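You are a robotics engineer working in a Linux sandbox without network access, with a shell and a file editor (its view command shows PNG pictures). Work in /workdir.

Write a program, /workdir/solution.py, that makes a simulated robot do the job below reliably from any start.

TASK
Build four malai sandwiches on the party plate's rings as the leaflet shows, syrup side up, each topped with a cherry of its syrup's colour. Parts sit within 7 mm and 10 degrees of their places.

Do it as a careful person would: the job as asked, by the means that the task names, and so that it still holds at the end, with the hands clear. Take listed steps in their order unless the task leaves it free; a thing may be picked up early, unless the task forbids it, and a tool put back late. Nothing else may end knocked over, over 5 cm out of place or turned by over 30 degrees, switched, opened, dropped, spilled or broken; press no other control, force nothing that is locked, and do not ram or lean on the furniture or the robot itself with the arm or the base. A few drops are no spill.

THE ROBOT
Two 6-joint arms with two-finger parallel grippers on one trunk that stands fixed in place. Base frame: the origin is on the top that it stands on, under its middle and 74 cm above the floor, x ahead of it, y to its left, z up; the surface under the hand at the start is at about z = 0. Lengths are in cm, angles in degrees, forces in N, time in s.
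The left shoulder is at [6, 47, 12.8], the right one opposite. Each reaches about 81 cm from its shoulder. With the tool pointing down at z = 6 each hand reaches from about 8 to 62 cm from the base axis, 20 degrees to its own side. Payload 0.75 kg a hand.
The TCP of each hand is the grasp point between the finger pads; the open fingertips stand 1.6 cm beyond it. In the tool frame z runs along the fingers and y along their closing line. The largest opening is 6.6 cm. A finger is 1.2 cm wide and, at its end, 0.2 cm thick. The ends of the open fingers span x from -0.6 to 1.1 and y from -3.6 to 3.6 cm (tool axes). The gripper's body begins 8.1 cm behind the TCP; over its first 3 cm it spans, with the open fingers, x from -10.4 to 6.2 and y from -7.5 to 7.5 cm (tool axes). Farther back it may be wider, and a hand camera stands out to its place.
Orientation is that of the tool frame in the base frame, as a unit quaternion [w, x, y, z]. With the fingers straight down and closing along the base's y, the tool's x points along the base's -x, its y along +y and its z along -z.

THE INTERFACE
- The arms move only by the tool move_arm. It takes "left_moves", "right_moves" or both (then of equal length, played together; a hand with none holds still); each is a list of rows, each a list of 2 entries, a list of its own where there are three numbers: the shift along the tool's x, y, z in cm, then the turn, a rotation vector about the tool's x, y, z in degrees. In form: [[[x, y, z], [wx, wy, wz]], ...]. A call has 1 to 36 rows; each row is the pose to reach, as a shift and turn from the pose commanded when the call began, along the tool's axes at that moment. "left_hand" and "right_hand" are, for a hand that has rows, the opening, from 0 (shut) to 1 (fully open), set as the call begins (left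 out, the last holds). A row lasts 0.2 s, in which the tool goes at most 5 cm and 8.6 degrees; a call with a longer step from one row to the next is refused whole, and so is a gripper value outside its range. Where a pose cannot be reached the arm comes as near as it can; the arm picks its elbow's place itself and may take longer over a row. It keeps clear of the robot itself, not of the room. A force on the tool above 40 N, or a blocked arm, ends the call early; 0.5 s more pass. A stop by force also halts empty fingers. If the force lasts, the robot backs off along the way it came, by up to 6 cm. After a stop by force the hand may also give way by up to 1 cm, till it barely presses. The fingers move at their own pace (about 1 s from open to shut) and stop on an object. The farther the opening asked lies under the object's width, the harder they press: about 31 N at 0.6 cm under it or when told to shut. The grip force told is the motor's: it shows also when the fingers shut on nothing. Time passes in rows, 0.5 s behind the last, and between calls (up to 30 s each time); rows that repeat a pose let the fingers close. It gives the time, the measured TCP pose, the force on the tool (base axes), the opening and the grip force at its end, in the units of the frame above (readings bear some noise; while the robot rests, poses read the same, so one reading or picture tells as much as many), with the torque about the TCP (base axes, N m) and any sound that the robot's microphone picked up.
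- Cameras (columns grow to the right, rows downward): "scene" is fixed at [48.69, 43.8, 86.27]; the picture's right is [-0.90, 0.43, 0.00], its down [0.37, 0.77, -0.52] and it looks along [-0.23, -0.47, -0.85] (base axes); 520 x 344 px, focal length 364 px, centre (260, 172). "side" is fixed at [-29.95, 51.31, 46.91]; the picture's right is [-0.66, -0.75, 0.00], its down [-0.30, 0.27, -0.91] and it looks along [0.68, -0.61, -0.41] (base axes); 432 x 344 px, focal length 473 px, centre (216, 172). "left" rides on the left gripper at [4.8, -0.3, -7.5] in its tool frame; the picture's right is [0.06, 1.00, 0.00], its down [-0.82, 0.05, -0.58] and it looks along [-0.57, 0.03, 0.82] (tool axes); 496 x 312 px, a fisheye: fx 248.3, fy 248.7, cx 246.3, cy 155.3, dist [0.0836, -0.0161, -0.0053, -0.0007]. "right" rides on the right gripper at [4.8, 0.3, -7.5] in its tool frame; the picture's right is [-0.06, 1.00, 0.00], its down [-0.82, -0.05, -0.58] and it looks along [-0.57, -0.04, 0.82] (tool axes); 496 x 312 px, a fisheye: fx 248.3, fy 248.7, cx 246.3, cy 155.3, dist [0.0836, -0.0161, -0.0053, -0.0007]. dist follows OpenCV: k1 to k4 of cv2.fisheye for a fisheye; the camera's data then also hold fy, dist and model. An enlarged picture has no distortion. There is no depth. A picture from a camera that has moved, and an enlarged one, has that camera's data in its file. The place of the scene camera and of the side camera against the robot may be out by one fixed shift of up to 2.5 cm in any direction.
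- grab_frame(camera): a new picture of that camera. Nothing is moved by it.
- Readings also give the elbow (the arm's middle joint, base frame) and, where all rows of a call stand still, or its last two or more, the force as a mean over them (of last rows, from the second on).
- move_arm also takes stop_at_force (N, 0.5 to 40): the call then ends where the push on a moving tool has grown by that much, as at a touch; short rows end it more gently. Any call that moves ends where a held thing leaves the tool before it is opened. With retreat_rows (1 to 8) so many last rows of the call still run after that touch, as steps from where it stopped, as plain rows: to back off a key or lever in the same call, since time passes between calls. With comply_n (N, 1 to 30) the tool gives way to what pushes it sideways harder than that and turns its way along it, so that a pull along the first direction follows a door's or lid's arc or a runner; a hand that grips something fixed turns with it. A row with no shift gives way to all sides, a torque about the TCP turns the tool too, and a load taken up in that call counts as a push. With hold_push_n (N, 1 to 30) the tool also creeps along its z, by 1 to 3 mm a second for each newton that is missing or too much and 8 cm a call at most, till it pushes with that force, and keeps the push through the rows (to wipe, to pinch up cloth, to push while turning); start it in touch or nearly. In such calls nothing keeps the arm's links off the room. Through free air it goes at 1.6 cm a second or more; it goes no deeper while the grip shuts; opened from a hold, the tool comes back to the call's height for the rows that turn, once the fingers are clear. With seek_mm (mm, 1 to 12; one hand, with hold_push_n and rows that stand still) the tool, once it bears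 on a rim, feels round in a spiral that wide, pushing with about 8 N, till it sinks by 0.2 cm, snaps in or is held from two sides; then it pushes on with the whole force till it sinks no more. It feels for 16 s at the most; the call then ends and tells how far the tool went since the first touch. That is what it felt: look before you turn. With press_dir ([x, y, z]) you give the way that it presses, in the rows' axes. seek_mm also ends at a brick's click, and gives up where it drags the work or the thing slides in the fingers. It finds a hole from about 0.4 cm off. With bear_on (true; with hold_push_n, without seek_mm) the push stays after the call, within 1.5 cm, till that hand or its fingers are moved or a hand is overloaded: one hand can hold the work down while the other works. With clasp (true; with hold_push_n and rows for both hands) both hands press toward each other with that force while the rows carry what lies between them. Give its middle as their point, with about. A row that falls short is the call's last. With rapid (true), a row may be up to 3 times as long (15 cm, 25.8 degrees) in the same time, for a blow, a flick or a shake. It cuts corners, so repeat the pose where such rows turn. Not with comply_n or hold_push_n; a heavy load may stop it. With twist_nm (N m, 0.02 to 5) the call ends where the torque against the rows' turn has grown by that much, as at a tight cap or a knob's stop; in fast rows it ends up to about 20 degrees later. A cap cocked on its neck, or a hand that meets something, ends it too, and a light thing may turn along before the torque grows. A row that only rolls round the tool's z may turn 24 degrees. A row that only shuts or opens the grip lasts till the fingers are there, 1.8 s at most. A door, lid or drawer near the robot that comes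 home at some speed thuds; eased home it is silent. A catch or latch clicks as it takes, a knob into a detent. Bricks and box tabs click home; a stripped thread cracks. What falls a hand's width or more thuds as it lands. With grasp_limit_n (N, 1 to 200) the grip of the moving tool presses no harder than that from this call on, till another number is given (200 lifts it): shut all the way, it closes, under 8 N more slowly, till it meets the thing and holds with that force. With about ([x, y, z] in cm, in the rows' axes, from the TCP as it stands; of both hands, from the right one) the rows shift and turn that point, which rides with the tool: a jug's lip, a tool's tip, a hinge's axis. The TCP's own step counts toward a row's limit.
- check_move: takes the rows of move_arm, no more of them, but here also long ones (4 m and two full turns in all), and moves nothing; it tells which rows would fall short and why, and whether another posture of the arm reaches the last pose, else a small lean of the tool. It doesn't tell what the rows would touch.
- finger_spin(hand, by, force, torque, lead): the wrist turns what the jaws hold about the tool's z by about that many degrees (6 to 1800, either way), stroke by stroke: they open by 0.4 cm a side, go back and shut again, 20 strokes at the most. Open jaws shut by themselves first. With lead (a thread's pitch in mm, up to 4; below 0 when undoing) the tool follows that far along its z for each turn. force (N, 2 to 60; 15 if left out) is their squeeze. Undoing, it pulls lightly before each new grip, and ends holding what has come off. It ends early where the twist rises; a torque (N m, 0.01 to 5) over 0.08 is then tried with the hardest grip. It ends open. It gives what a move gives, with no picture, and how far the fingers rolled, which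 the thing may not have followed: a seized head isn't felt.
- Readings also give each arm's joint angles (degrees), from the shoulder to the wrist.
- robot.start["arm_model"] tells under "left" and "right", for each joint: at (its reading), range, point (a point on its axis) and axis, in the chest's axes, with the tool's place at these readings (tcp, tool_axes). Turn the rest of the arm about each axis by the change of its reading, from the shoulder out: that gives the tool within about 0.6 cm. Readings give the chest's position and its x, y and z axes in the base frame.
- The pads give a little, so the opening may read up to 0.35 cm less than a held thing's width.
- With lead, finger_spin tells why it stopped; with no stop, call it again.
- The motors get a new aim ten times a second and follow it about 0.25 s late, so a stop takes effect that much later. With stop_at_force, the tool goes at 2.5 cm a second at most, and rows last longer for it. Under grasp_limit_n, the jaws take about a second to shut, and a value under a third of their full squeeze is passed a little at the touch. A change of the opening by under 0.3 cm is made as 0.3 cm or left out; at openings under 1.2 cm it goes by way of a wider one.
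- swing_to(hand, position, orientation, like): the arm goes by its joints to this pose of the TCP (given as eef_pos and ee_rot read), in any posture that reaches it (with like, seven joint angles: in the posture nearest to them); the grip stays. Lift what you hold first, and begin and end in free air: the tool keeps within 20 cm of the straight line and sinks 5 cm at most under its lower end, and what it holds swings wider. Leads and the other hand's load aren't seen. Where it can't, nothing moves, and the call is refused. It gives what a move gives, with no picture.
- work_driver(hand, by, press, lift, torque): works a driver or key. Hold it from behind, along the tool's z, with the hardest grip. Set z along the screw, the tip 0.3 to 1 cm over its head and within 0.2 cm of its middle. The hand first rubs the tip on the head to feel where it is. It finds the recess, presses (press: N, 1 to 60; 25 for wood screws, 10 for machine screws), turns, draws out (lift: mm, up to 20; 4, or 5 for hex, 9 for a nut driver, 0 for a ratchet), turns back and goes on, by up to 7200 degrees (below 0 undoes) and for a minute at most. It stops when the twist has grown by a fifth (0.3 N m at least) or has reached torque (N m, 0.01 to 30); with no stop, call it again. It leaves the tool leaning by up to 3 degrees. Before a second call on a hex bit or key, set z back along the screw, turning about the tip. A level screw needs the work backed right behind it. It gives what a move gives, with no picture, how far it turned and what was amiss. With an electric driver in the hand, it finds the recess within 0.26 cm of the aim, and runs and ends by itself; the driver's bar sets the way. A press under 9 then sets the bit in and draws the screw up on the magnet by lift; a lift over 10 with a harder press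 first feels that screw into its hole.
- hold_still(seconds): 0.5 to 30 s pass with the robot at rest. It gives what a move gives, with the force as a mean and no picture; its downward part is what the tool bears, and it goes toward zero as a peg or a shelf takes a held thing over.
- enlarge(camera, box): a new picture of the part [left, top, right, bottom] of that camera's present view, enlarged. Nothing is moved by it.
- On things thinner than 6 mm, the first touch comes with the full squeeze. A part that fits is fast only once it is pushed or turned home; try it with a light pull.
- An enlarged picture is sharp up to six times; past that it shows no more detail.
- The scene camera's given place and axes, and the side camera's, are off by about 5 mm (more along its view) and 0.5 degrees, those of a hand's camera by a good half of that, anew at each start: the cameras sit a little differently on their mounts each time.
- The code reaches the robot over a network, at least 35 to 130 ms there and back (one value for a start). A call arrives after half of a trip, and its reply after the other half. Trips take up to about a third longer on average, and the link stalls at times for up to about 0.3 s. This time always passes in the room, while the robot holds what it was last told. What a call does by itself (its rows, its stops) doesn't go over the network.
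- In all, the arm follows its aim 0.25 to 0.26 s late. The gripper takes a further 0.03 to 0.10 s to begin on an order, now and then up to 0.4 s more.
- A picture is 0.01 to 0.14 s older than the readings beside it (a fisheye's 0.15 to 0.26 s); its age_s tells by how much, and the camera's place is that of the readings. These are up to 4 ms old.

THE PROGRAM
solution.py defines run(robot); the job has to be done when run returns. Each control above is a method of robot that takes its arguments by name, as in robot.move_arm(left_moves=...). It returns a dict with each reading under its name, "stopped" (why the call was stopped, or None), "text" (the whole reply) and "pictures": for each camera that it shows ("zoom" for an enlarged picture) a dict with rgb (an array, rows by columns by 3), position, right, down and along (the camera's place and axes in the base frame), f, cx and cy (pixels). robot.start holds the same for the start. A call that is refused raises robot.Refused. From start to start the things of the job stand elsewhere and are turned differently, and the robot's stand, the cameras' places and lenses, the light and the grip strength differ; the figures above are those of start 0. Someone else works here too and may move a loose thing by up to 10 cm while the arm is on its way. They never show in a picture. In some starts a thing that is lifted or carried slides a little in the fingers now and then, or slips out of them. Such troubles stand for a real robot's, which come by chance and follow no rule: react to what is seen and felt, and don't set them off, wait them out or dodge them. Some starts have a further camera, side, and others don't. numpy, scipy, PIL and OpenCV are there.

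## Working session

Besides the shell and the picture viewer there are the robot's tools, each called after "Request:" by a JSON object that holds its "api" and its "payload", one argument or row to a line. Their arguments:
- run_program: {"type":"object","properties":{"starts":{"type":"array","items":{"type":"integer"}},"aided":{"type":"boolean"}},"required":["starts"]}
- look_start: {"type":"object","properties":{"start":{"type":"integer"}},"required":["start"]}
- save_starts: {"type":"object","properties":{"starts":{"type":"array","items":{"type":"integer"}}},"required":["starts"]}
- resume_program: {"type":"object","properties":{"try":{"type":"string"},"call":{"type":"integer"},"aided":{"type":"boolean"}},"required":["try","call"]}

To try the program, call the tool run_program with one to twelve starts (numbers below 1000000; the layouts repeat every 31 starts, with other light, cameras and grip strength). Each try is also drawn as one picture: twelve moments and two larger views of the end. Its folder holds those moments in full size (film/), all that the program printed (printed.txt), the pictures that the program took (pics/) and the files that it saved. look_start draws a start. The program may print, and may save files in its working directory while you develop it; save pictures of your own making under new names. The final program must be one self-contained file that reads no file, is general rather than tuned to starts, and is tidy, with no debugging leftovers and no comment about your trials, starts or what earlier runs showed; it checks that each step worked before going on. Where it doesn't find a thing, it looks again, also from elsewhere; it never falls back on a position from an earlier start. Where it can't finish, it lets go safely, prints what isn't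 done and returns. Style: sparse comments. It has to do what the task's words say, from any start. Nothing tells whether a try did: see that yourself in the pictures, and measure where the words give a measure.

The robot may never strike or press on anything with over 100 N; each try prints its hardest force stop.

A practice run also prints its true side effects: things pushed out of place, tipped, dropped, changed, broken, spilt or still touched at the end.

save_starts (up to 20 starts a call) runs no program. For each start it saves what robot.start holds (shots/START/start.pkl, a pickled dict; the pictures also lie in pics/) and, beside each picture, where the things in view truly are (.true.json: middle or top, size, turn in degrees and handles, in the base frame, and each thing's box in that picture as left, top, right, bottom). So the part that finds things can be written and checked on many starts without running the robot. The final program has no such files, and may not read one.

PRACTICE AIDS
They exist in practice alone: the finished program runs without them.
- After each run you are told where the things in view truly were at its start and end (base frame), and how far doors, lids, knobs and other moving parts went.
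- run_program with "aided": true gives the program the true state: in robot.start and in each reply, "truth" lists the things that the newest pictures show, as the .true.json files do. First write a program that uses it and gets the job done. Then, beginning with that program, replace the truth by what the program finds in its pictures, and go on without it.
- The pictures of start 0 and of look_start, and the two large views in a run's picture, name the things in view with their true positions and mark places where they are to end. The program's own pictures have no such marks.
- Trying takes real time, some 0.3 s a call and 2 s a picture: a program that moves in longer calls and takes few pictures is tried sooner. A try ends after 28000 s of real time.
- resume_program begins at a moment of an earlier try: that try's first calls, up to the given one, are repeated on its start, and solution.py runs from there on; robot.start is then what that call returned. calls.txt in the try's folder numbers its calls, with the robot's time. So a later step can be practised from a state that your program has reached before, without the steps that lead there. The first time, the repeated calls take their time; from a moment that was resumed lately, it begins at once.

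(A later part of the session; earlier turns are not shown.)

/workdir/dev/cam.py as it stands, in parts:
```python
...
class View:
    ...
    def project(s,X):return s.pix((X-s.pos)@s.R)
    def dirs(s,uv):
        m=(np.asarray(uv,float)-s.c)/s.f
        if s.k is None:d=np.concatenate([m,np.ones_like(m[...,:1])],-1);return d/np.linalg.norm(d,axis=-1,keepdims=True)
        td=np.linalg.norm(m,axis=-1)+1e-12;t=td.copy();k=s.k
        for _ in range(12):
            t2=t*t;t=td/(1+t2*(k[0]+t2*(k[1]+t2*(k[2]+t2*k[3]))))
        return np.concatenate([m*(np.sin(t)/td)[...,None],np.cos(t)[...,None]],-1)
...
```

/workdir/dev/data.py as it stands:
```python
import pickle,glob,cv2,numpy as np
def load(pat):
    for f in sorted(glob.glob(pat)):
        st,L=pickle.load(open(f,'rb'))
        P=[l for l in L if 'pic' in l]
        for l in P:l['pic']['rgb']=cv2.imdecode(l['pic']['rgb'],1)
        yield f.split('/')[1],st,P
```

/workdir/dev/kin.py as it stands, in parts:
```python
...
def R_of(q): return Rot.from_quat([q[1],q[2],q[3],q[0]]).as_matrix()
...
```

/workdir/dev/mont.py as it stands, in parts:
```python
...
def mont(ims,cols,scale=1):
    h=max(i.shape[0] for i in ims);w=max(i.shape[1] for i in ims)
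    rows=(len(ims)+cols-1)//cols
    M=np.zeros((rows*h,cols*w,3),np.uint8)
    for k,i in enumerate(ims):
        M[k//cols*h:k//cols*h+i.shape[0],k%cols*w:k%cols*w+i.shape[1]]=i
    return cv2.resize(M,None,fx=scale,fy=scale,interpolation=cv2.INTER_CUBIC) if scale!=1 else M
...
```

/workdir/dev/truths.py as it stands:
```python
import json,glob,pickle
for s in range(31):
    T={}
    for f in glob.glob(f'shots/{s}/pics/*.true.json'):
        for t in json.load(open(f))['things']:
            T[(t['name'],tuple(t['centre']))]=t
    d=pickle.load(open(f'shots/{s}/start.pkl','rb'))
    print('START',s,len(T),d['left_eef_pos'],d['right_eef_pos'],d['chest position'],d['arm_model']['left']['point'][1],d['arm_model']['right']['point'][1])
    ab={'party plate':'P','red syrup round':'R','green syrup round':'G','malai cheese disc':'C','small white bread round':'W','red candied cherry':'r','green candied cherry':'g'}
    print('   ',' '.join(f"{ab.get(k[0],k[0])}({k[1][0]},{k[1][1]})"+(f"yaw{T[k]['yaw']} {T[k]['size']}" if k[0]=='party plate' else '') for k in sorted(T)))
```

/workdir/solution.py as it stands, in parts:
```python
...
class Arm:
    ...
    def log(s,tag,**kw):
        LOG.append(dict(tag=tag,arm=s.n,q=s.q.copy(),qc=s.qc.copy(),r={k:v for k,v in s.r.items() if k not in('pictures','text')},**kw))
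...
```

View /workdir/start0/pics/000_scene.png

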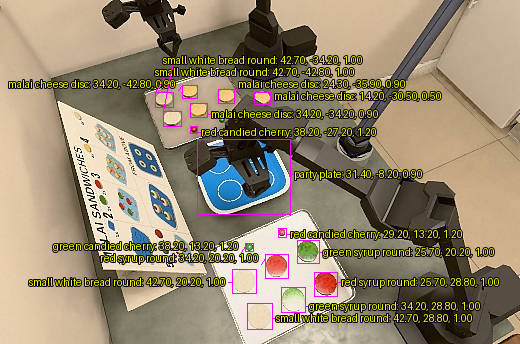

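```bash
cd /workdir; cat > dev/show.py <<'E'
import sys;sys.path.insert(0,'dev')
from data import *;from mont import mont
name,st,P=next(load(sys.argv[1]+'/log.pkl'))
idx=[int(x) for x in sys.argv[2].split(',')]
cv2.imwrite('dev/m.png',mont([P[i]['pic']['rgb'][...,::-1] for i in idx],int(sys.argv[3]),float(sys.argv[4]) if len(sys.argv)>4 else 1))
print(len(P))
E
python dev/show.py runs/006_start36 0,1,2,3,5,6,11,12,17,18,23,24 3; python dev/truths.py | head -70; cat start0/pics/000_left.true.json | head -c 1500
```

```text
52
START 0 16 [34.78, 6.65, 21.08] [38.32, -33.5, 27.34] [0.03, 0.01, 12.82] [6.0, 47.0, 0.0] [6.0, -47.0, 0.0]
    g(38.2,13.2) G(25.7,20.2) G(34.2,28.8) C(14.2,-30.5) C(24.3,-35.9) C(34.2,-42.8) C(34.2,-34.2) P(31.4,-8.2)yaw-3.0 [23.6, 23.6, 1.7] r(29.2,13.2) r(38.2,-27.2) R(25.7,28.8) R(34.2,20.2) W(42.7,-42.8) W(42.7,-34.2) W(42.7,20.2) W(42.7,28.8)
START 1 16 [35.18, 4.11, 20.98] [33.04, -25.73, 25.05] [0.01, -0.0, 12.82] [6.0, 47.0, 0.0] [6.0, -47.0, 0.0]
    g(39.2,12.7) G(26.6,19.5) G(35.0,28.2) C(13.6,-29.3) C(23.3,-42.5) C(34.4,-43.7) C(34.4,-35.1) P(29.9,-7.2)yaw-88.0 [23.6, 23.6, 1.7] r(30.2,12.5) r(38.4,-28.1) R(26.5,28.1) R(35.1,19.6) W(42.9,-43.7) W(42.9,-35.1) W(43.5,28.3) W(43.6,19.7)
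START 2 16 [34.02, 9.83, 21.15] [31.83, -15.65, 24.39] [-0.0, -0.0, 12.81] [6.0, 47.0, 0.0] [6.0, -47.0, 0.0]
    g(38.8,18.6) G(26.5,26.0) G(35.2,34.3) C(17.2,-23.8) C(25.5,-37.6) C(34.2,-37.8) C(34.2,-29.2) P(34.9,-0.5)yaw170.0 [23.6, 23.6, 1.7] r(29.8,18.9) r(38.2,-22.2) R(26.8,34.6) R(35.0,25.7) W(42.7,-37.8) W(42.7,-29.2) W(43.5,25.5) W(43.7,34.1)
START 3 16 [35.3, 3.53, 21.14] [28.12, -21.64, 31.8] [0.0, -0.02, 12.82] [6.0, 47.0, 0.0] [6.0, -47.0, 0.0]
    g(38.8,11.7) G(26.3,18.9) G(35.0,27.3) C(6.6,-28.4) C(25.0,-36.5) C(34.6,-45.1) C(34.8,-36.5) P(33.1,-10.1)yaw85.0 [23.6, 23.6, 1.7] r(29.8,11.8) r(38.9,-29.6) R(26.5,27.5) R(34.8,18.7) W(43.1,-45.3) W(43.2,-36.7) W(43.3,18.6) W(43.5,27.2)
START 4 16 [29.0, 0.99, 20.95] [29.28, -19.99, 28.89] [0.01, -0.0, 12.81] [6.0, 47.0, 0.0] [6.0, -47.0, 0.0]
    g(38.5,12.4) G(25.6,18.5) G(33.5,27.7) C(8.4,-28.0) C(26.1,-43.2) C(34.6,-43.4) C(34.8,-34.9) P(33.7,-8.0)yaw-95.0 [23.6, 23.6, 1.7] r(29.5,11.8) r(39.0,-28.0) R(25.0,27.1) R(34.1,19.1) W(42.0,28.2) W(42.5,19.6) W(43.1,-43.7) W(43.3,-35.1)
START 5 16 [35.24, 3.69, 21.05] [29.15, -20.16, 27.23] [0.0, 0.01, 12.8] [6.0, 47.0, 0.0] [6.0, -47.0, 0.0]
    g(38.2,13.2) G(25.7,20.2) G(34.2,28.8) C(14.3,-30.9) C(25.7,-42.8) C(34.2,-42.8) C(34.2,-34.2) P(34.9,-6.5)yaw11.0 [23.6, 23.6, 1.7] r(29.2,13.2) r(38.2,-27.2) R(25.7,28.8) R(34.2,20.2) W(42.7,-42.8) W(42.7,-34.2) W(42.7,20.2) W(42.7,28.8)
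START 6 16 [35.33, 3.18, 20.97] [34.32, -23.96, 21.27] [0.02, 0.01, 12.8] [6.0, 47.0, 0.0] [6.0, -47.0, 0.0]
    g(38.2,13.2) G(25.7,20.2) G(34.2,28.8) C(15.9,-32.3) C(25.7,-42.8) C(34.2,-42.8) C(34.2,-34.2) P(30.0,-8.2)yaw-89.0 [23.6, 23.6, 1.7] r(29.2,13.2) r(38.2,-27.2) R(25.7,28.8) R(34.2,20.2) W(42.7,-42.8) W(42.7,-34.2) W(42.7,20.2) W(42.7,28.8)
START 7 16 [28.99, 2.38, 26.07] [39.08, -26.68, 21.2] [0.01, -0.0, 12.83] [6.0, 47.0, 0.0] [6.0, -47.0, 0.0]
    g(38.2,14.9) G(24.6,19.3) G(31.2,29.4) C(17.5,-26.8) C(25.7,-34.2) C(34.2,-42.8) C(34.2,-34.2) P(31.7,-7.6)yaw-100.0 [23.6, 23.6, 1.7] r(29.4,13.1) r(38.2,-27.2) R(22.9,27.7) R(32.9,20.9) W(39.5,31.1) W(41.2,22.6) W(42.7,-42.8) W(42.7,-34.2)
START 8 16 [33.64, 11.17, 23.93] [36.48, -20.48, 21.2] [-0.01, 0.01, 12.8] [6.0, 47.0, 0.0] [6.0, -47.0, 0.0]
    g(39.3,20.3) G(26.8,27.4) G(35.4,35.9) C(11.2,-23.3) C(25.8,-35.6) C(33.8,-39.5) C(34.3,-30.9) P(31.3,0.5)yaw-94.0 [23.6, 23.6, 1.7] r(30.3,20.3) r(38.7,-24.2) R(26.9,36.0) R(35.3,27.3) W(42.2,-40.1) W(42.8,-31.5) W(43.8,27.3) W(43.9,35.9)
START 9 16 [35.11, 4.92, 20.94] [36.4, -29.86, 23.92] [0.02, -0.01, 12.8] [6.0, 47.0, 0.0] [6.0, -47.0, 0.0]
    g(38.8,11.5) G(26.3,18.4) G(34.7,27.1) C(14.7,-30.6) C(25.9,-37.7) C(34.2,-42.8) C(34.2,-34.2) P(30.7,-8.4)yaw-98.0 [23.6, 23.6, 1.7] r(29.8,11.4) r(38.2,-27.2) R(26.2,27.0) R(34.8,18.5) W(42.7,-42.8) W(42.7,-34.2) W(43.2,27.1) W(43.3,18.5)
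START 10 16 [35.11, 4.7, 20.98] [43.26, -35.6, 21.24] [-0.01, -0.0, 12.8] [6.0, 47.0, 0.0] [6.0, -47.0, 0.0]
    g(38.2,13.2) G(25.7,20.2) G(34.2,28.8) C(3.8,-29.2) C(25.7,-42.8) C(34.2,-42.8) C(34.2,-34.2) P(30.6,-7.7)yaw-92.0 [23.6, 23.6, 1.7] r(29.2,13.2) r(38.2,-27.2) R(25.7,28.8) R(34.2,20.2) W(42.7,-42.8) W(42.7,-34.2) W(42.7,20.2) W(42.7,28.8)
START 11 16 [35.09, 5.13, 20.94] [33.45, -25.13, 24.53] [0.0, 0.01, 12.8] [6.0, 47.0, 0.0] [6.0, -47.0, 0.0]
    g(38.8,11.9) G(26.3,19.0) G(34.9,27.5) C(9.0,-29.2) C(16.7,-27.6) C(34.2,-42.8) C(34.2,-34.2) P(29.6,-5.3)yaw-90.0 [23.6, 23.6, 1.7] r(29.8,12.0) r(38.2,-27.2) R(26.4,27.6) R(34.8,18.9) W(42.7,-42.8) W(42.7,-34.2) W(43.3,18.9) W(43.4,27.5)
START 12 16 [35.39, 2.5, 21.03] [39.13, -34.93, 25.0] [0.0, -0.0, 12.81] [6.0, 47.0, 0.0] [6.0, -47.0, 0.0]
    g(39.4,12.2) G(26.7,18.8) G(35.0,27.6) C(7.5,-31.4) C(24.9,-28.2) C(34.7,-43.9) C(34.8,-35.3) P(33.1,-8.5)yaw-86.0 [23.6, 23.6, 1.7] r(30.4,11.9) r(39.0,-28.4) R(26.5,27.4) R(35.2,19.1) W(43.2,-44.1) W(43.3,-35.5) W(43.5,27.9) W(43.7,19.3)
START 13 16 [35.29, 2.96, 21.05] [35.12, -27.81, 24.55] [0.01, 0.01, 12.79] [6.0, 47.0, 0.0] [6.0, -47.0, 0.0]
    g(38.4,14.1) G(25.6,20.6) G(33.8,29.6) C(15.3,-31.3) C(25.1,-44.8) C(34.2,-42.8) C(34.2,-34.2) P(29.5,-5.5)yaw180.0 [23.6, 23.6, 1.7] r(29.4,13.8) r(38.2,-27.2) R(25.3,29.2) R(34.1,21.0) W(42.3,29.9) W(42.6,21.3) W(42.7,-42.8) W(42.7,-34.2)
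START 14 16 [34.92, 5.89, 21.0] [37.15, -37.71, 23.66] [-0.01, -0.0, 12.81] [6.0, 47.0, 0.0] [6.0, -47.0, 0.0]
    g(38.7,12.3) G(25.7,18.3) G(33.5,27.5) C(13.8,-31.8) C(23.7,-43.0) C(33.5,-44.1) C(34.2,-35.5) P(30.2,-9.4)yaw-85.0 [23.6, 23.6, 1.7] r(29.7,11.6) r(38.7,-28.8) R(25.0,26.9) R(34.2,19.0) W(42.0,-44.7) W(42.0,28.2) W(42.6,-36.2) W(42.6,19.6)
START 15 16 [35.21, 3.81, 21.01] [33.81, -24.66, 27.7] [0.02, 0.01, 12.8] [6.0, 47.0, 0.0] [6.0, -47.0, 0.0]
    g(38.4,14.3) G(26.1,21.6) G(34.8,30.0) C(24.5,-34.4) C(24.8,-41.7) C(33.3,-42.2) C(33.9,-33.6) P(30.0,-5.3)yaw-89.0 [23.6, 23.6, 1.7] r(29.4,14.6) r(38.3,-26.9) R(26.3,30.2) R(34.6,21.4) W(41.8,-42.8) W(42.4,-34.2) W(43.1,21.2) W(43.3,29.8)
START 16 16 [35.04, 5.4, 20.99] [35.88, -26.61, 25.7] [-0.01, 0.0, 12.81] [6.0, 47.0, 0.0] [6.0, -47.0, 0.0]
    g(38.4,12.1) G(25.4,18.1) G(33.2,27.3) C(16.6,-37.6) C(24.5,-38.6) C(35.3,-33.7) C(35.4,-42.3) P(33.3,-7.4)yaw-93.0 [23.6, 23.6, 1.7] r(29.4,11.4) r(39.2,-26.6) R(24.7,26.7) R(33.8,18.8) W(41.7,28.0) W(42.3,19.4) W(43.8,-33.6) W(43.9,-42.2)
START 17 16 [34.83, 6.48, 21.13] [30.24, -18.4, 28.19] [0.0, -0.01, 12.8] [6.0, 47.0, 0.0] [6.0, -47.0, 0.0]
    g(38.2,18.2) G(25.7,25.2) G(34.2,33.8) C(7.8,-24.7) C(25.7,-37.8) C(34.2,-37.8) C(34.2,-29.2) P(24.0,-1.7)yaw-10.0 [23.6, 23.6, 1.7] r(29.2,18.2) r(38.2,-22.2) R(25.7,33.8) R(34.2,25.2) W(42.7,-37.8) W(42.7,-29.2) W(42.7,25.2) W(42.7,33.8)
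START 18 16 [28.34, 6.37, 27.15] [33.27, -25.42, 23.89] [-0.0, -0.0, 12.8] [6.0, 47.0, 0.0] [6.0, -47.0, 0.0]
    g(38.7,13.8) G(26.3,21.0) G(35.0,29.5) C(14.8,-31.0) C(25.7,-42.8) C(34.2,-42.8) C(34.2,-34.2) P(31.9,-8.9)yaw-93.0 [23.6, 23.6, 1.7] r(29.7,13.9) r(38.2,-27.2) R(26.5,29.6) R(34.8,20.9) W(42.7,-42.8) W(42.7,-34.2) W(43.3,20.7) W(43.5,29.3)
START 19 16 [34.53, 8.07, 21.12] [30.21, -18.41, 25.55] [-0.0, -0.01, 12.8] [6.0, 47.0, 0.0] [6.0, -47.0, 0.0]
    g(39.0,15.1) G(26.0,21.1) G(33.8,30.3) C(11.9,-28.8) C(25.7,-34.2) C(34.2,-42.8) C(34.2,-34.2) P(36.1,-6.5)yaw-84.0 [23.6, 23.6, 1.7] r(30.0,14.4) r(38.2,-27.2) R(25.4,29.7) R(34.5,21.7) W(42.3,31.0) W(42.7,-42.8) W(42.7,-34.2) W(43.0,22.4)
START 20 16 [28.42, 6.02, 26.44] [30.4, -18.18, 28.09] [-0.0, -0.01, 12.79] [6.0, 47.0, 0.0] [6.0, -47.0, 0.0]
    g(38.2,19.9) G(25.6,26.6) G(33.9,35.4) C(15.6,-27.2) C(26.0,-31.9) C(35.2,-36.8) C(35.2,-28.2) P(31.1,-1.2)yaw-77.0 [23.6, 23.6, 1.7] r(29.2,19.7) r(39.1,-21.2) R(25.4,35.2) R(34.1,26.8) W(42.4,35.6) W(42.6,27.0) W(43.7,-36.8) W(43.7,-28.2)
START 21 16 [34.68, 7.15, 21.14] [37.28, -19.03, 21.24] [0.01, 0.01, 12.8] [6.0, 47.0, 0.0] [6.0, -47.0, 0.0]
    g(33.3,17.7) G(21.1,25.1) G(29.9,33.4) C(7.2,-24.7) C(20.8,-35.3) C(29.3,-35.4) C(29.4,-26.8) P(26.1,-1.5)yaw-90.0 [23.6, 23.6, 1.7] r(24.3,18.0) r(33.5,-19.9) R(21.4,33.7) R(29.6,24.8) W(37.8,-35.5) W(37.9,-26.9) W(38.1,24.5) W(38.4,33.1)
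START 22 16 [35.05, 5.23, 20.97] [38.37, -27.9, 21.26] [0.0, 0.02, 12.79] [6.0, 47.0, 0.0] [6.0, -47.0, 0.0]
    g(39.1,11.5) G(26.3,17.8) G(34.2,26.9) C(24.2,-32.7) C(24.8,-40.5) C(33.2,-41.4) C(34.1,-32.9) P(30.7,-7.0)yaw-90.0 [23.6, 23.6, 1.7] r(30.2,11.0) r(38.8,-26.3) R(25.7,26.4) R(34.7,18.3) W(41.7,-42.3) W(42.6,-33.7) W(42.7,27.4) W(43.2,18.8)
START 23 16 [35.37, 2.74, 21.01] [29.98, -29.26, 34.02] [-0.02, -0.01, 12.8] [6.0, 47.0, 0.0] [6.0, -47.0, 0.0]
    g(38.8,12.6) G(26.1,19.3) G(34.4,28.1) C(6.3,-28.2) C(25.7,-35.3) C(34.4,-44.2) C(34.7,-35.6) P(33.4,-6.6)yaw-87.0 [23.6, 23.6, 1.7] r(29.8,12.4) r(38.9,-28.7) R(25.9,27.9) R(34.6,19.5) W(42.9,-44.5) W(42.9,28.3) W(43.1,19.7) W(43.2,-35.9)
START 24 16 [28.95, 1.65, 21.05] [31.27, -27.81, 30.21] [-0.0, -0.02, 12.81] [6.0, 47.0, 0.0] [6.0, -47.0, 0.0]
    g(38.7,13.8) G(26.3,21.0) G(35.0,29.4) C(15.9,-31.7) C(25.7,-42.8) C(34.2,-42.8) C(34.2,-34.2) P(33.8,-7.9)yaw-173.0 [23.6, 23.6, 1.7] r(29.7,13.9) r(38.2,-27.2) R(26.5,29.6) R(34.8,20.8) W(42.7,-42.8) W(42.7,-34.2) W(43.3,20.7) W(43.5,29.3)
START 25 16 [34.0, 9.92, 21.23] [36.8, -19.83, 21.29] [-0.0, -0.0, 12.8] [6.0, 47.0, 0.0] [6.0, -47.0, 0.0]
    g(38.6,19.2) G(26.1,26.1) G(34.5,34.7) C(24.2,-22.6) C(26.0,-38.1) C(34.5,-38.5) C(34.9,-29.9) P(34.4,-1.1)yaw3.0 [23.6, 23.6, 1.7] r(29.6,19.1) r(39.1,-23.0) R(26.0,34.7) R(34.6,26.1) W(43.0,-38.8) W(43.0,34.8) W(43.1,26.2) W(43.4,-30.2)
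START 26 16 [35.33, 2.87, 20.91] [37.27, -35.06, 23.69] [0.01, -0.0, 12.81] [6.0, 47.0, 0.0] [6.0, -47.0, 0.0]
    g(38.5,11.8) G(26.0,18.7) G(34.4,27.4) C(9.4,-29.7) C(25.7,-34.2) C(34.2,-42.8) C(34.2,-34.2) P(35.3,-6.8)yaw-84.0 [23.6, 23.6, 1.7] r(29.5,11.7) r(38.2,-27.2) R(25.9,27.3) R(34.5,18.8) W(42.7,-42.8) W(42.7,-34.2) W(42.9,27.4) W(43.0,18.8)
START 27 16 [34.69, 7.24, 23.33] [32.93, -25.81, 23.81] [0.01, -0.0, 12.8] [6.0, 47.0, 0.0] [6.0, -47.0, 0.0]
    g(38.4,14.9) G(26.3,22.5) G(35.3,30.7) C(12.3,-30.3) C(23.9,-31.7) C(34.2,-42.8) C(34.2,-34.2) P(34.4,-4.8)yaw-98.0 [23.6, 23.6, 1.7] r(29.5,15.3) r(38.2,-27.2) R(26.8,31.1) R(34.8,22.1) W(42.7,-42.8) W(42.7,-34.2) W(43.3,21.6) W(43.7,30.2)
START 28 16 [34.54, 8.04, 21.07] [26.95, -22.93, 32.72] [0.0, -0.02, 12.8] [6.0, 47.0, 0.0] [6.0, -47.0, 0.0]
    g(38.2,13.2) G(25.7,20.2) G(34.2,28.8) C(17.4,-31.5) C(23.4,-45.2) C(34.2,-42.8) C(34.2,-34.2) P(31.9,-7.2)yaw-93.0 [23.6, 23.6, 1.7] r(29.2,13.2) r(38.2,-27.2) R(25.7,28.8) R(34.2,20.2) W(42.7,-42.8) W(42.7,-34.2) W(42.7,20.2) W(42.7,28.8)
START 29 16 [34.31, 8.95, 25.14] [31.3, -16.58, 28.04] [-0.01, 0.03, 12.8] [6.0, 47.0, 0.0] [6.0, -47.0, 0.0]
    g(39.1,19.5) G(26.0,25.3) G(33.6,34.7) C(8.0,-30.8) C(25.6,-32.9) C(34.2,-37.8) C(34.2,-29.2) P(34.3,-0.6)yaw-89.0 [23.6, 23.6, 1.7] r(30.1,18.7) r(38.2,-22.2) R(25.2,33.9) R(34.4,26.1) W(42.1,35.5) W(42.7,-37.8) W(42.7,-29.2) W(42.9,26.9)
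START 30 16 [35.2, 4.11, 21.01] [29.42, -19.76, 27.83] [-0.02, -0.01, 12.79] [6.0, 47.0, 0.0] [6.0, -47.0, 0.0]
    g(38.2,11.2) G(25.7,18.2) G(34.2,26.8) C(17.4,-36.4) C(25.7,-42.8) C(34.2,-42.8) C(34.2,-34.2) P(33.0,-6.5)yaw-91.0 [23.6, 23.6, 1.7] r(29.2,11.2) r(38.2,-27.2) R(25.7,26.8) R(34.2,18.2) W(42.7,-42.8) W(42.7,-34.2) W(42.7,18.2) W(42.7,26.8)cat: start0/pics/000_left.true.json: No such file or directory
```

View /workdir/dev/m.png

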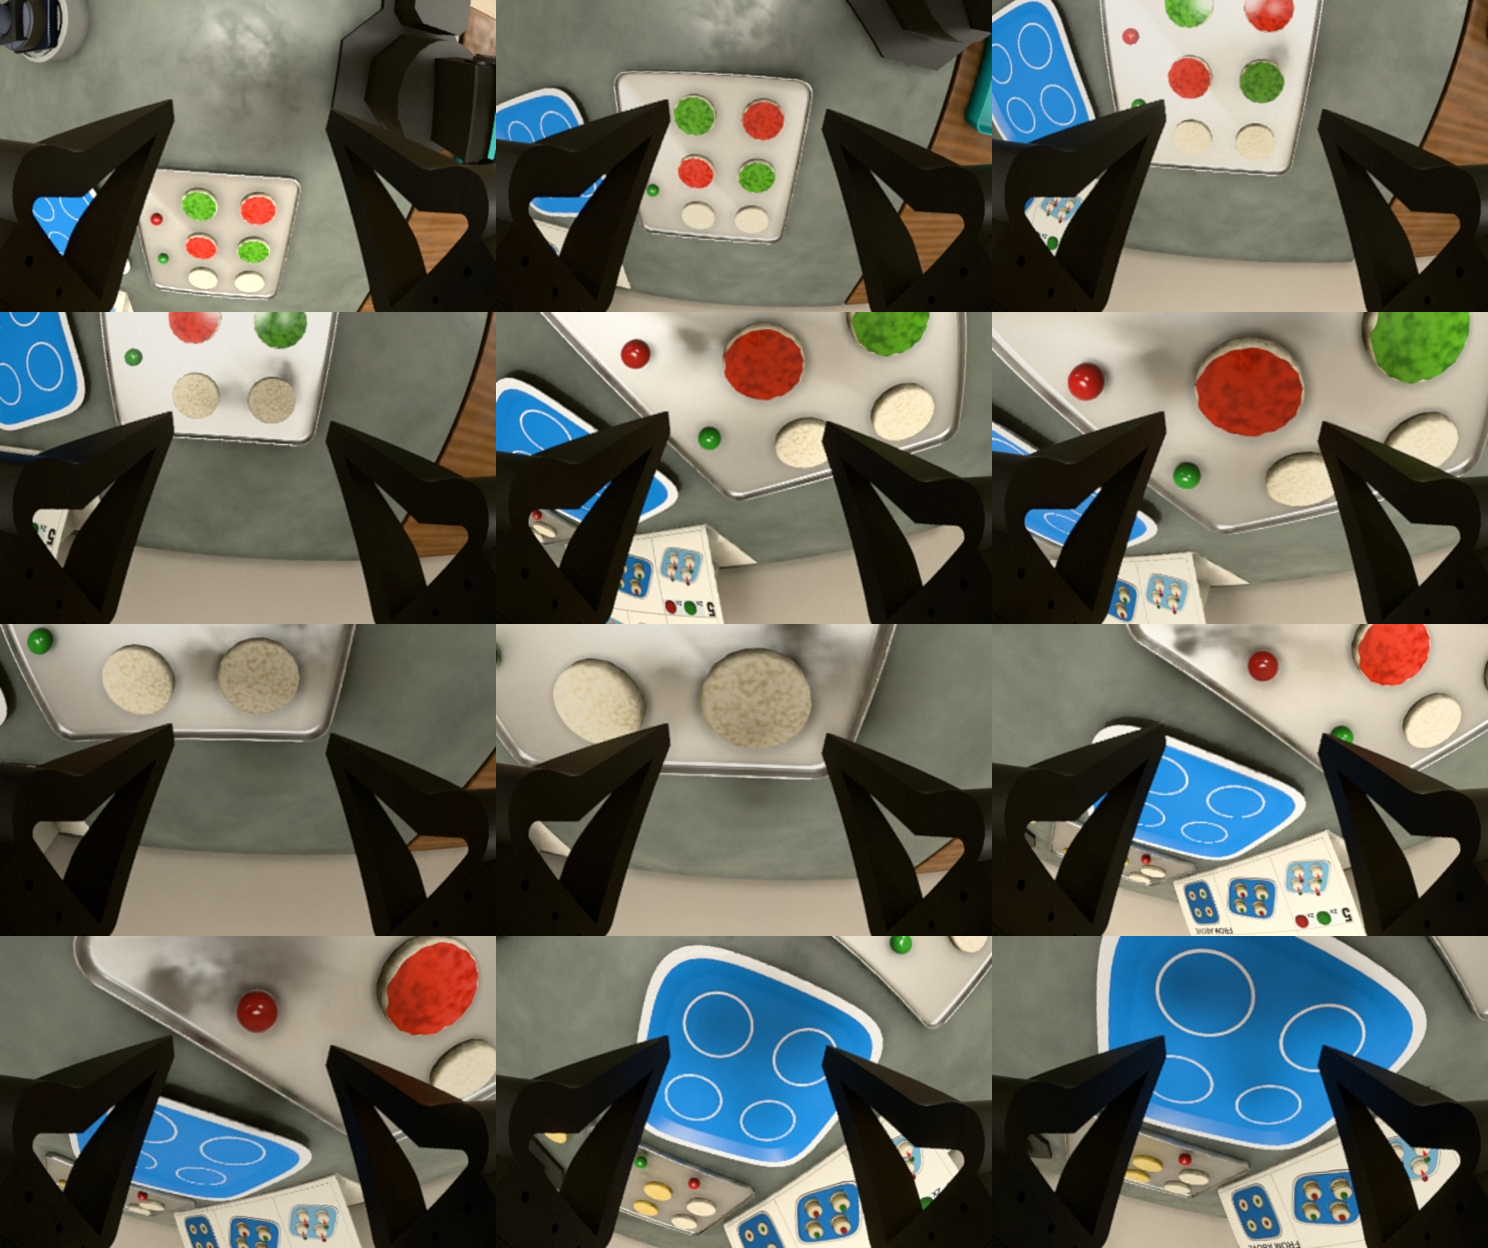

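```bash
cd /workdir; cat > dev/f1.py <<'E'
import sys;sys.path.insert(0,'dev')
from data import *;from mont import mont
ims=[]
for name,st,P in load('runs/006*/log.pkl'):
    for a in('left','right'):
        I=[l['pic']['rgb'].astype(np.float32) for l in P if l['arm']==a and 'dist' in l['pic']]
        m=np.median(I[:4]+I[-3:],0)
        m=(255*(m/255)**.6).astype(np.uint8)
        ims.append(cv2.resize(m[80:190,110:380,::-1],None,fx=1.8,fy=1.8,interpolation=cv2.INTER_CUBIC))
cv2.imwrite('dev/m.png',mont(ims[:12],3))
import pprint;pprint.pprint(st['arm_model']['left']);print({k:v for k,v in P[0]['pic'].items() if k!='rgb'})
Z=[l['pic']['rgb'][...,::-1] for n,s,P in load('runs/006_start3*/log.pkl') for l in P if 'dist' not in l['pic'] and l['pic']['rgb'].shape[0]<490]
cv2.imwrite('dev/m2.png',mont([(255*(z/255)**.5).astype(np.uint8) for z in Z],3))
E
python dev/f1.py
```

```text
{'at': [63.04, 36.95, 0.0, 32.99, 0.14, 110.8, 62.96],
 'axis': [[0.0, 0.0, -1.0],
          [0.8913, 0.4534, 0.0],
          [0.0, 0.0, 0.0],
          [0.8913, 0.4534, 0.0],
          [-0.4259, 0.8373, -0.3429],
          [0.8917, 0.4527, -0.0022],
          [0.0078, -0.0106, 0.9999]],
 'point': [[6.0, 47.0, -4.8],
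           [6.0, 47.0, 0.0],
           [6.0, 47.0, 0.0],
           [16.33, 26.68, 20.4],
           [24.85, 9.94, 27.25],
           [29.11, 1.56, 30.68],
           [29.03, 1.68, 20.21]],
 'range': [[-175.0, 175.0],
           [-104.0, 70.0],
           [0.0, 0.0],
           [2.0, 178.0],
           [-175.0, 175.0],
           [-105.0, 126.0],
           [-175.0, 175.0]],
 'slides': [False, False, False, False, False, False, False],
 'tcp': [28.96, 1.78, 10.71],
 'tool_axes': [[-1.0, 0.0013, 0.0071],
               [0.0014, 0.9999, 0.0105],
               [-0.007, 0.0106, -0.9999]]}
{'position': array([ 4.67, 26.56, 30.12]), 'right': array([-0.0595,  0.9982,  0.0105]), 'down': array([0.9023, 0.0492, 0.4284]), 'along': array([ 0.4272,  0.0349, -0.9035]), 'f': 248.3, 'cx': 246.3, 'cy': 155.3, 'fy': 248.7, 'dist': array([ 0.0836, -0.0161, -0.0053, -0.0007]), 'model': 'fisheye', 'age_s': 0.202}Traceback (most recent call last):
  File "/workdir/dev/f1.py", line 13, in <module>
    cv2.imwrite('dev/m2.png',mont([(255*(z/255)**.5).astype(np.uint8) for z in Z],3))
                             ~~~~^^^^^^^^^^^^^^^^^^^^^^^^^^^^^^^^^^^^^^^^^^^^^^^^^^^
  File "/workdir/dev/mont.py", line 3, in mont
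    h=max(i.shape[0] for i in ims);w=max(i.shape[1] for i in ims)
ValueError: max() iterable argument is empty
```

View /workdir/dev/m.png

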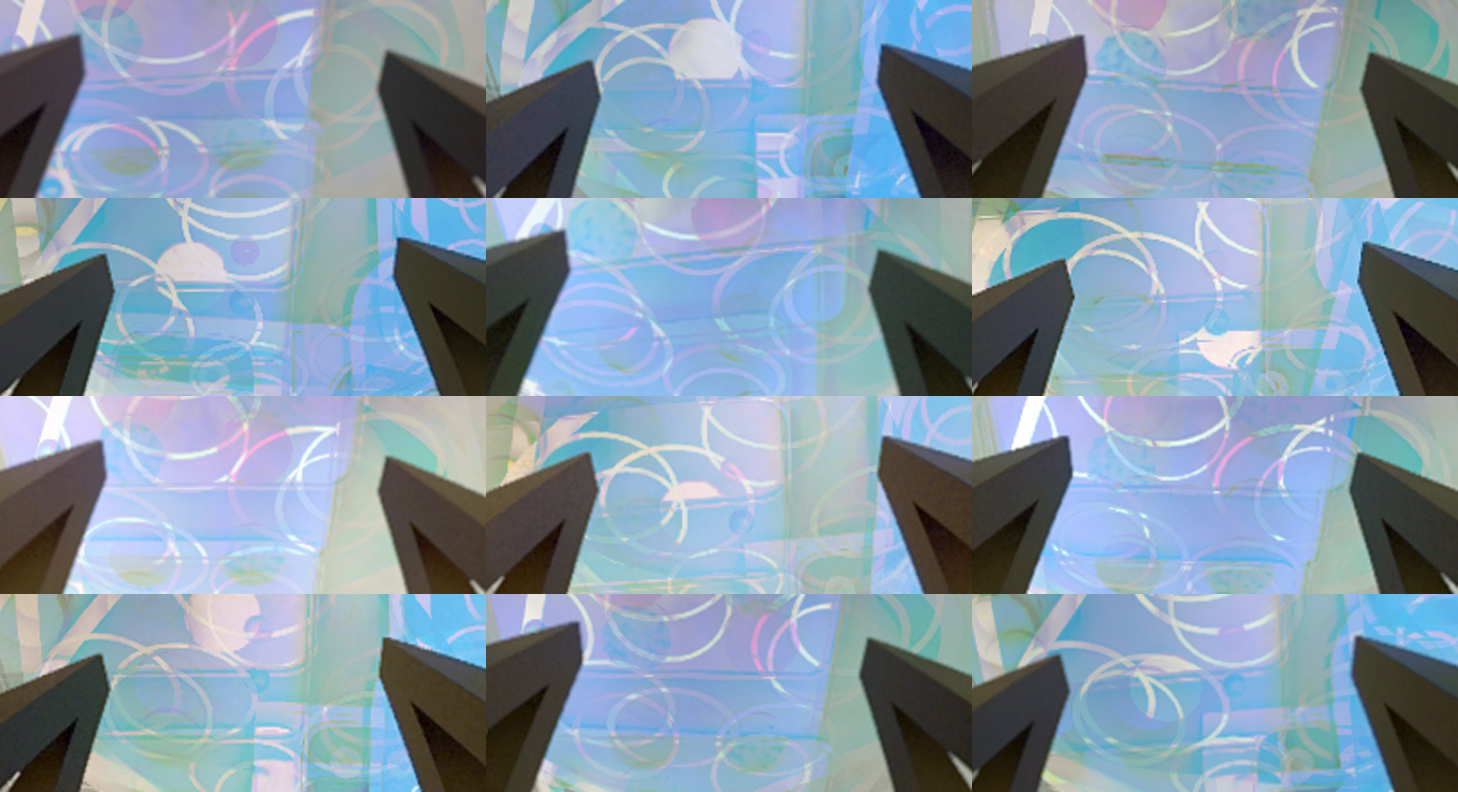

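View /workdir/dev/m2.png

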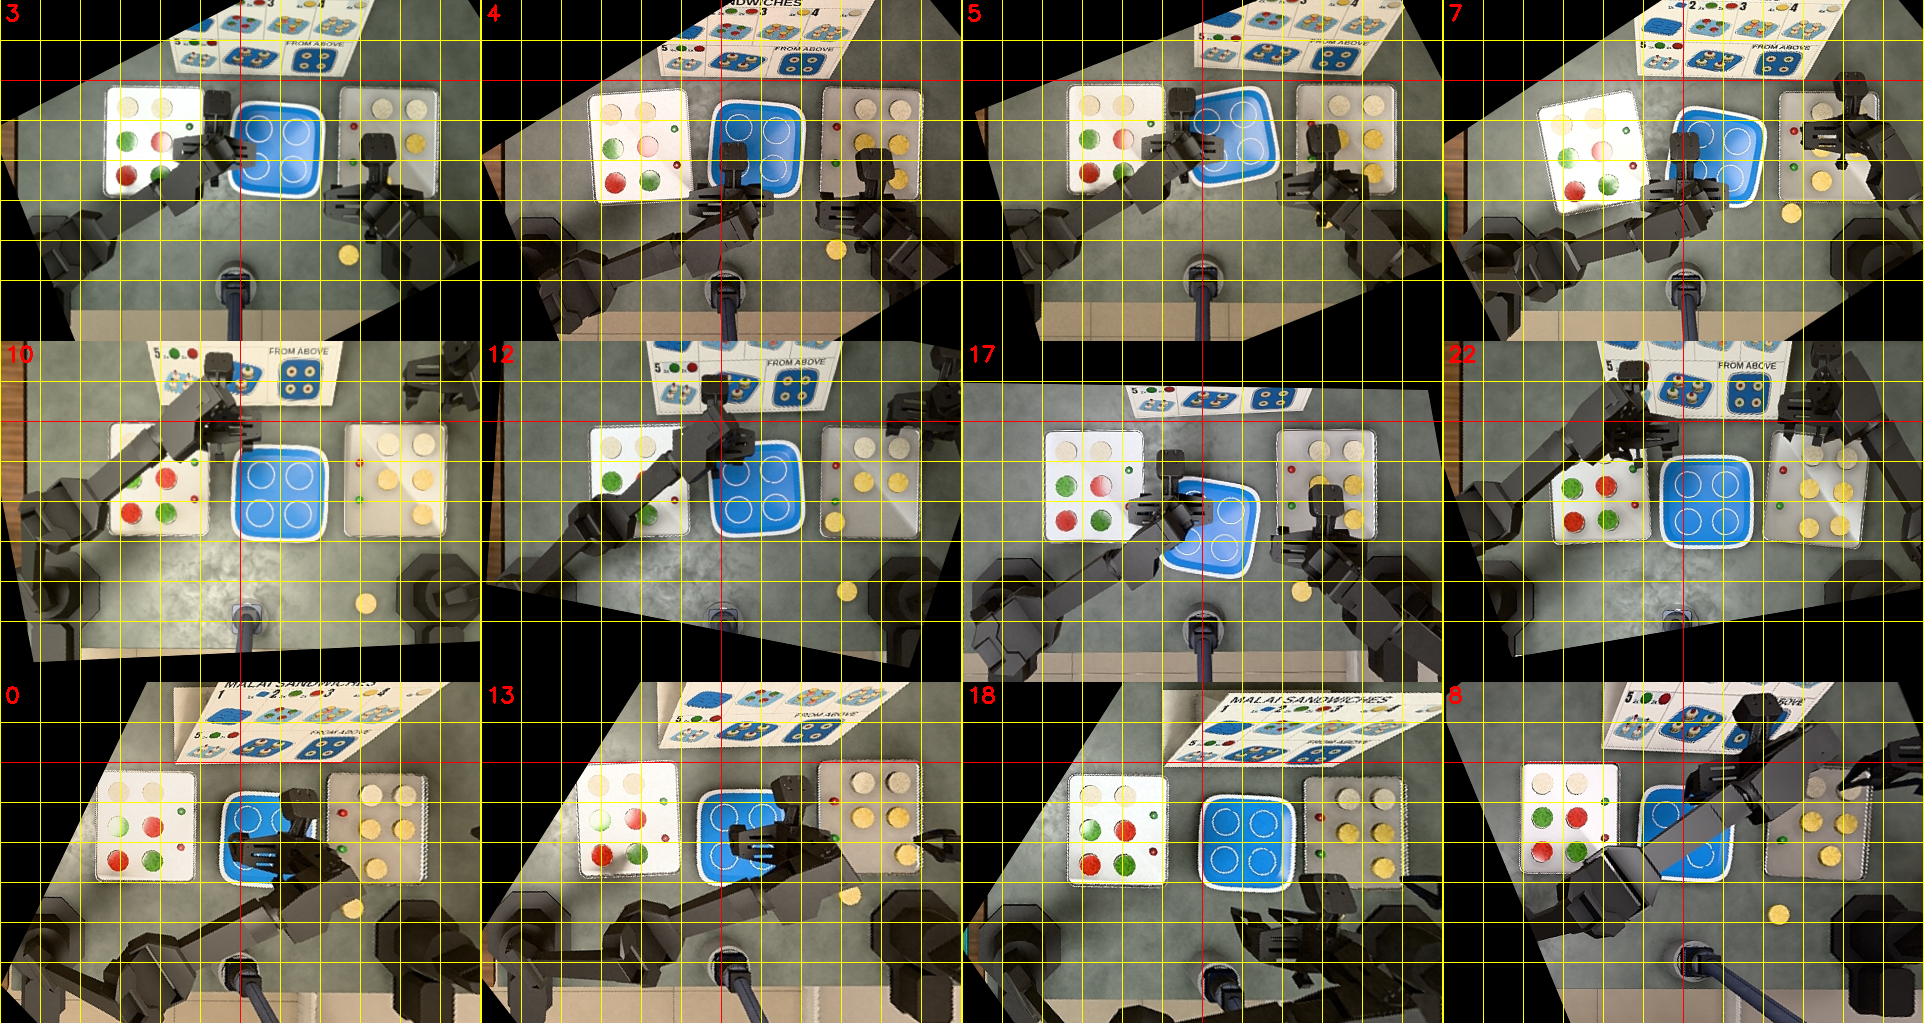

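```bash
cd /workdir; cat > dev/f2.py <<'E'
import sys;sys.path.insert(0,'dev')
from data import *;from cam import *
np.set_printoptions(precision=2,suppress=True,linewidth=200)
def toolview(pic,st,a):
    v=View(pic);R=R_of(st[a+'_ee_rot']);p=np.array(st[a+'_eef_pos']);v.pos=R.T@(v.pos-p);v.R=R.T@v.R;return v
def corners(v,m):
    g=m.max(2);g=cv2.GaussianBlur(g,(0,0),.6)
    k=4;G=cv2.resize(g,None,fx=k,fy=k,interpolation=cv2.INTER_CUBIC)
    out=[]
    for sg in(-1,1):
        u=v.project(np.array([.8,sg*3.34,1.6]));x,y=(u*k).astype(int)
        W=G[y-30*k:y+50*k,x-45*k:x+45*k];lo,hi=np.percentile(W,[12,70]);th=(lo+hi)/2
        n,lab,s,_=cv2.connectedComponentsWithStats((W<th).astype(np.uint8));M=(lab==1+s[1:,4].argmax()).astype(np.uint8)
        c=max(cv2.findContours(M,cv2.RETR_EXTERNAL,cv2.CHAIN_APPROX_NONE)[0],key=len)[:,0].astype(float)
        c=(c+[x-45*k,y-30*k]+.5)/k-.5
        d=v.dirs(c)@v.R.T;X=v.pos+d*((sg*3.34-v.pos[1])/d[:,1:2])
        iA=(-sg*c[:,0]*.6-c[:,1]).argmax();iB=(-sg*c[:,0]+0.12*c[:,1]).argmax()
        A,B=c[iA],c[iB]
        top=(sg*(c[:,0]-A[0])>3)&(sg*(c[:,0]-A[0])<25)&(c[:,1]<A[1]+16)
        tip=(c[:,1]>A[1]+2.5)&(c[:,1]<B[1]-2.5)&(abs(c[:,0]-A[0])<6)
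        low=(c[:,1]>B[1]+3)&(c[:,1]<B[1]+22)&(abs(c[:,0]-B[0])<14)
        L=[np.linalg.svd(d[k_])[2][2] for k_ in(top,tip,low)]
        def hit(a,b):
            r=np.cross(a,b);r*=np.sign(r[2]);return r/np.linalg.norm(r)
        out.append((hit(L[0],L[1]),hit(L[1],L[2]),d[top][np.abs(c[top,0]-A[0]).argmax()],d[low][c[low,1].argmax()]))
    return out
if __name__=='__main__':
  res=[]
  for name,st,P in load('runs/006*/log.pkl'):
    for a in('left','right'):
        Q=[l for l in P if l['arm']==a and 'dist' in l['pic']]
        m=np.median([l['pic']['rgb'].astype(np.float32) for l in Q[:4]+Q[-3:]],0)
        v=toolview(Q[0]['pic'],Q[0]['r'],a);o=corners(v,m)
        row=[]
        for j in(0,1):
            d0,d1=o[0][j],o[1][j]
            # points with same x,z, 6.68 apart in y
            s=np.linalg.lstsq(np.c_[d1,-d0],[0,6.68,0],rcond=None)[0];X0=v.pos+d0*s[1];X1=v.pos+d1*s[0]
            row+=list((X0+X1)/2)+[np.linalg.norm(X1-X0-[0,6.68,0])]
        A=np.array(row[:3]);B=np.array(row[4:7])
        for sg,oo in zip((-1,1),o):
            d=oo[2];X=v.pos+d*((A[0]-v.pos[0])/d[0]);e=X-A-[0,sg*3.34,0];row+=[e[1]/-e[2]]
            d=oo[3];X=v.pos+d*((B[1]+sg*3.34-v.pos[1])/d[1]);e=X-B-[0,sg*3.34,0];row+=[e[0]/-e[2]]
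        print(name,a[0],np.array(row),v.pos,Q[0]['r'][a+'_grip_width']);res.append(row)
  print(np.mean(res,0),np.std(res,0))
E
python dev/f2.py
```

```text
006_start31 l [ 1.24 -0.31  1.33  0.02  0.23 -0.3   1.32  0.   -1.18 -0.19  1.12 -0.17] [ 4.91 -0.25 -7.5 ] 6.61
006_start31 r [ 0.7   0.15  1.71  0.02 -0.33  0.15  1.71  0.01 -1.17 -0.17  1.04 -0.17] [ 4.81  0.29 -7.53] 6.61
006_start36 l [ 0.98  0.12  1.96  0.01 -0.05  0.13  1.96  0.02 -1.07 -0.13  1.21 -0.19] [ 4.95 -0.34 -7.5 ] 6.59
006_start36 r [ 0.82  0.16  1.67  0.02 -0.23  0.15  1.69  0.04 -1.12 -0.17  1.21 -0.14] [ 4.8   0.27 -7.53] 6.59
006_start38 l [ 1.22 -0.41  1.1   0.05  0.2  -0.42  1.1   0.07 -1.36 -0.15  1.04 -0.18] [ 4.77 -0.4  -7.52] 6.6
006_start38 r [ 0.83 -0.15  1.43  0.   -0.23 -0.15  1.44  0.01 -1.13 -0.18  1.08 -0.17] [ 4.77  0.24 -7.52] 6.6
006_start44 l [ 0.44 -0.05  1.87  0.01 -0.6  -0.05  1.87  0.01 -1.12 -0.13  1.08 -0.17] [ 4.6  -0.26 -7.57] 6.6
006_start44 r [ 0.75  0.09  1.65  0.01 -0.27  0.07  1.67  0.07 -1.22 -0.19  1.09 -0.13] [ 4.74  0.28 -7.53] 6.6
006_start50 l [ 0.6  -0.28  1.76  0.01 -0.44 -0.28  1.75  0.02 -1.14 -0.13  1.1  -0.18] [ 4.61 -0.43 -7.56] 6.6
006_start50 r [ 0.54 -0.18  1.97  0.   -0.49 -0.19  2.01  0.04 -1.04 -0.18  1.01 -0.12] [ 4.73  0.21 -7.57] 6.6
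006_start55 l [ 1.11 -0.16  1.96  0.04  0.09 -0.17  1.96  0.04 -1.24 -0.17  1.12 -0.19] [ 4.88 -0.24 -7.5 ] 6.61
006_start55 r [ 0.86 -0.19  1.52  0.01 -0.17 -0.2   1.54  0.01 -1.32 -0.17  1.14 -0.14] [ 4.82  0.29 -7.54] 6.61
006_start58 l [ 1.17 -0.04  1.76  0.01  0.15 -0.04  1.75  0.   -1.03 -0.19  1.21 -0.2 ] [ 4.85 -0.43 -7.5 ] 6.59
006_start58 r [ 1.21 -0.11  1.33  0.01  0.2  -0.12  1.33  0.05 -1.19 -0.24  1.21 -0.16] [ 4.82  0.22 -7.51] 6.59
006_start61 l [ 1.26 -0.07  1.81  0.04  0.24 -0.07  1.79  0.02 -1.35 -0.16  1.18 -0.21] [ 4.79 -0.43 -7.51] 6.61
006_start61 r [ 0.82  0.09  1.79  0.02 -0.21  0.08  1.78  0.01 -1.27 -0.18  1.16 -0.15] [ 4.78  0.23 -7.52] 6.61
[ 0.91 -0.09  1.66  0.02 -0.12 -0.09  1.67  0.03 -1.18 -0.17  1.12 -0.17] [0.26 0.17 0.25 0.01 0.27 0.17 0.25 0.02 0.1  0.03 0.07 0.02]
```

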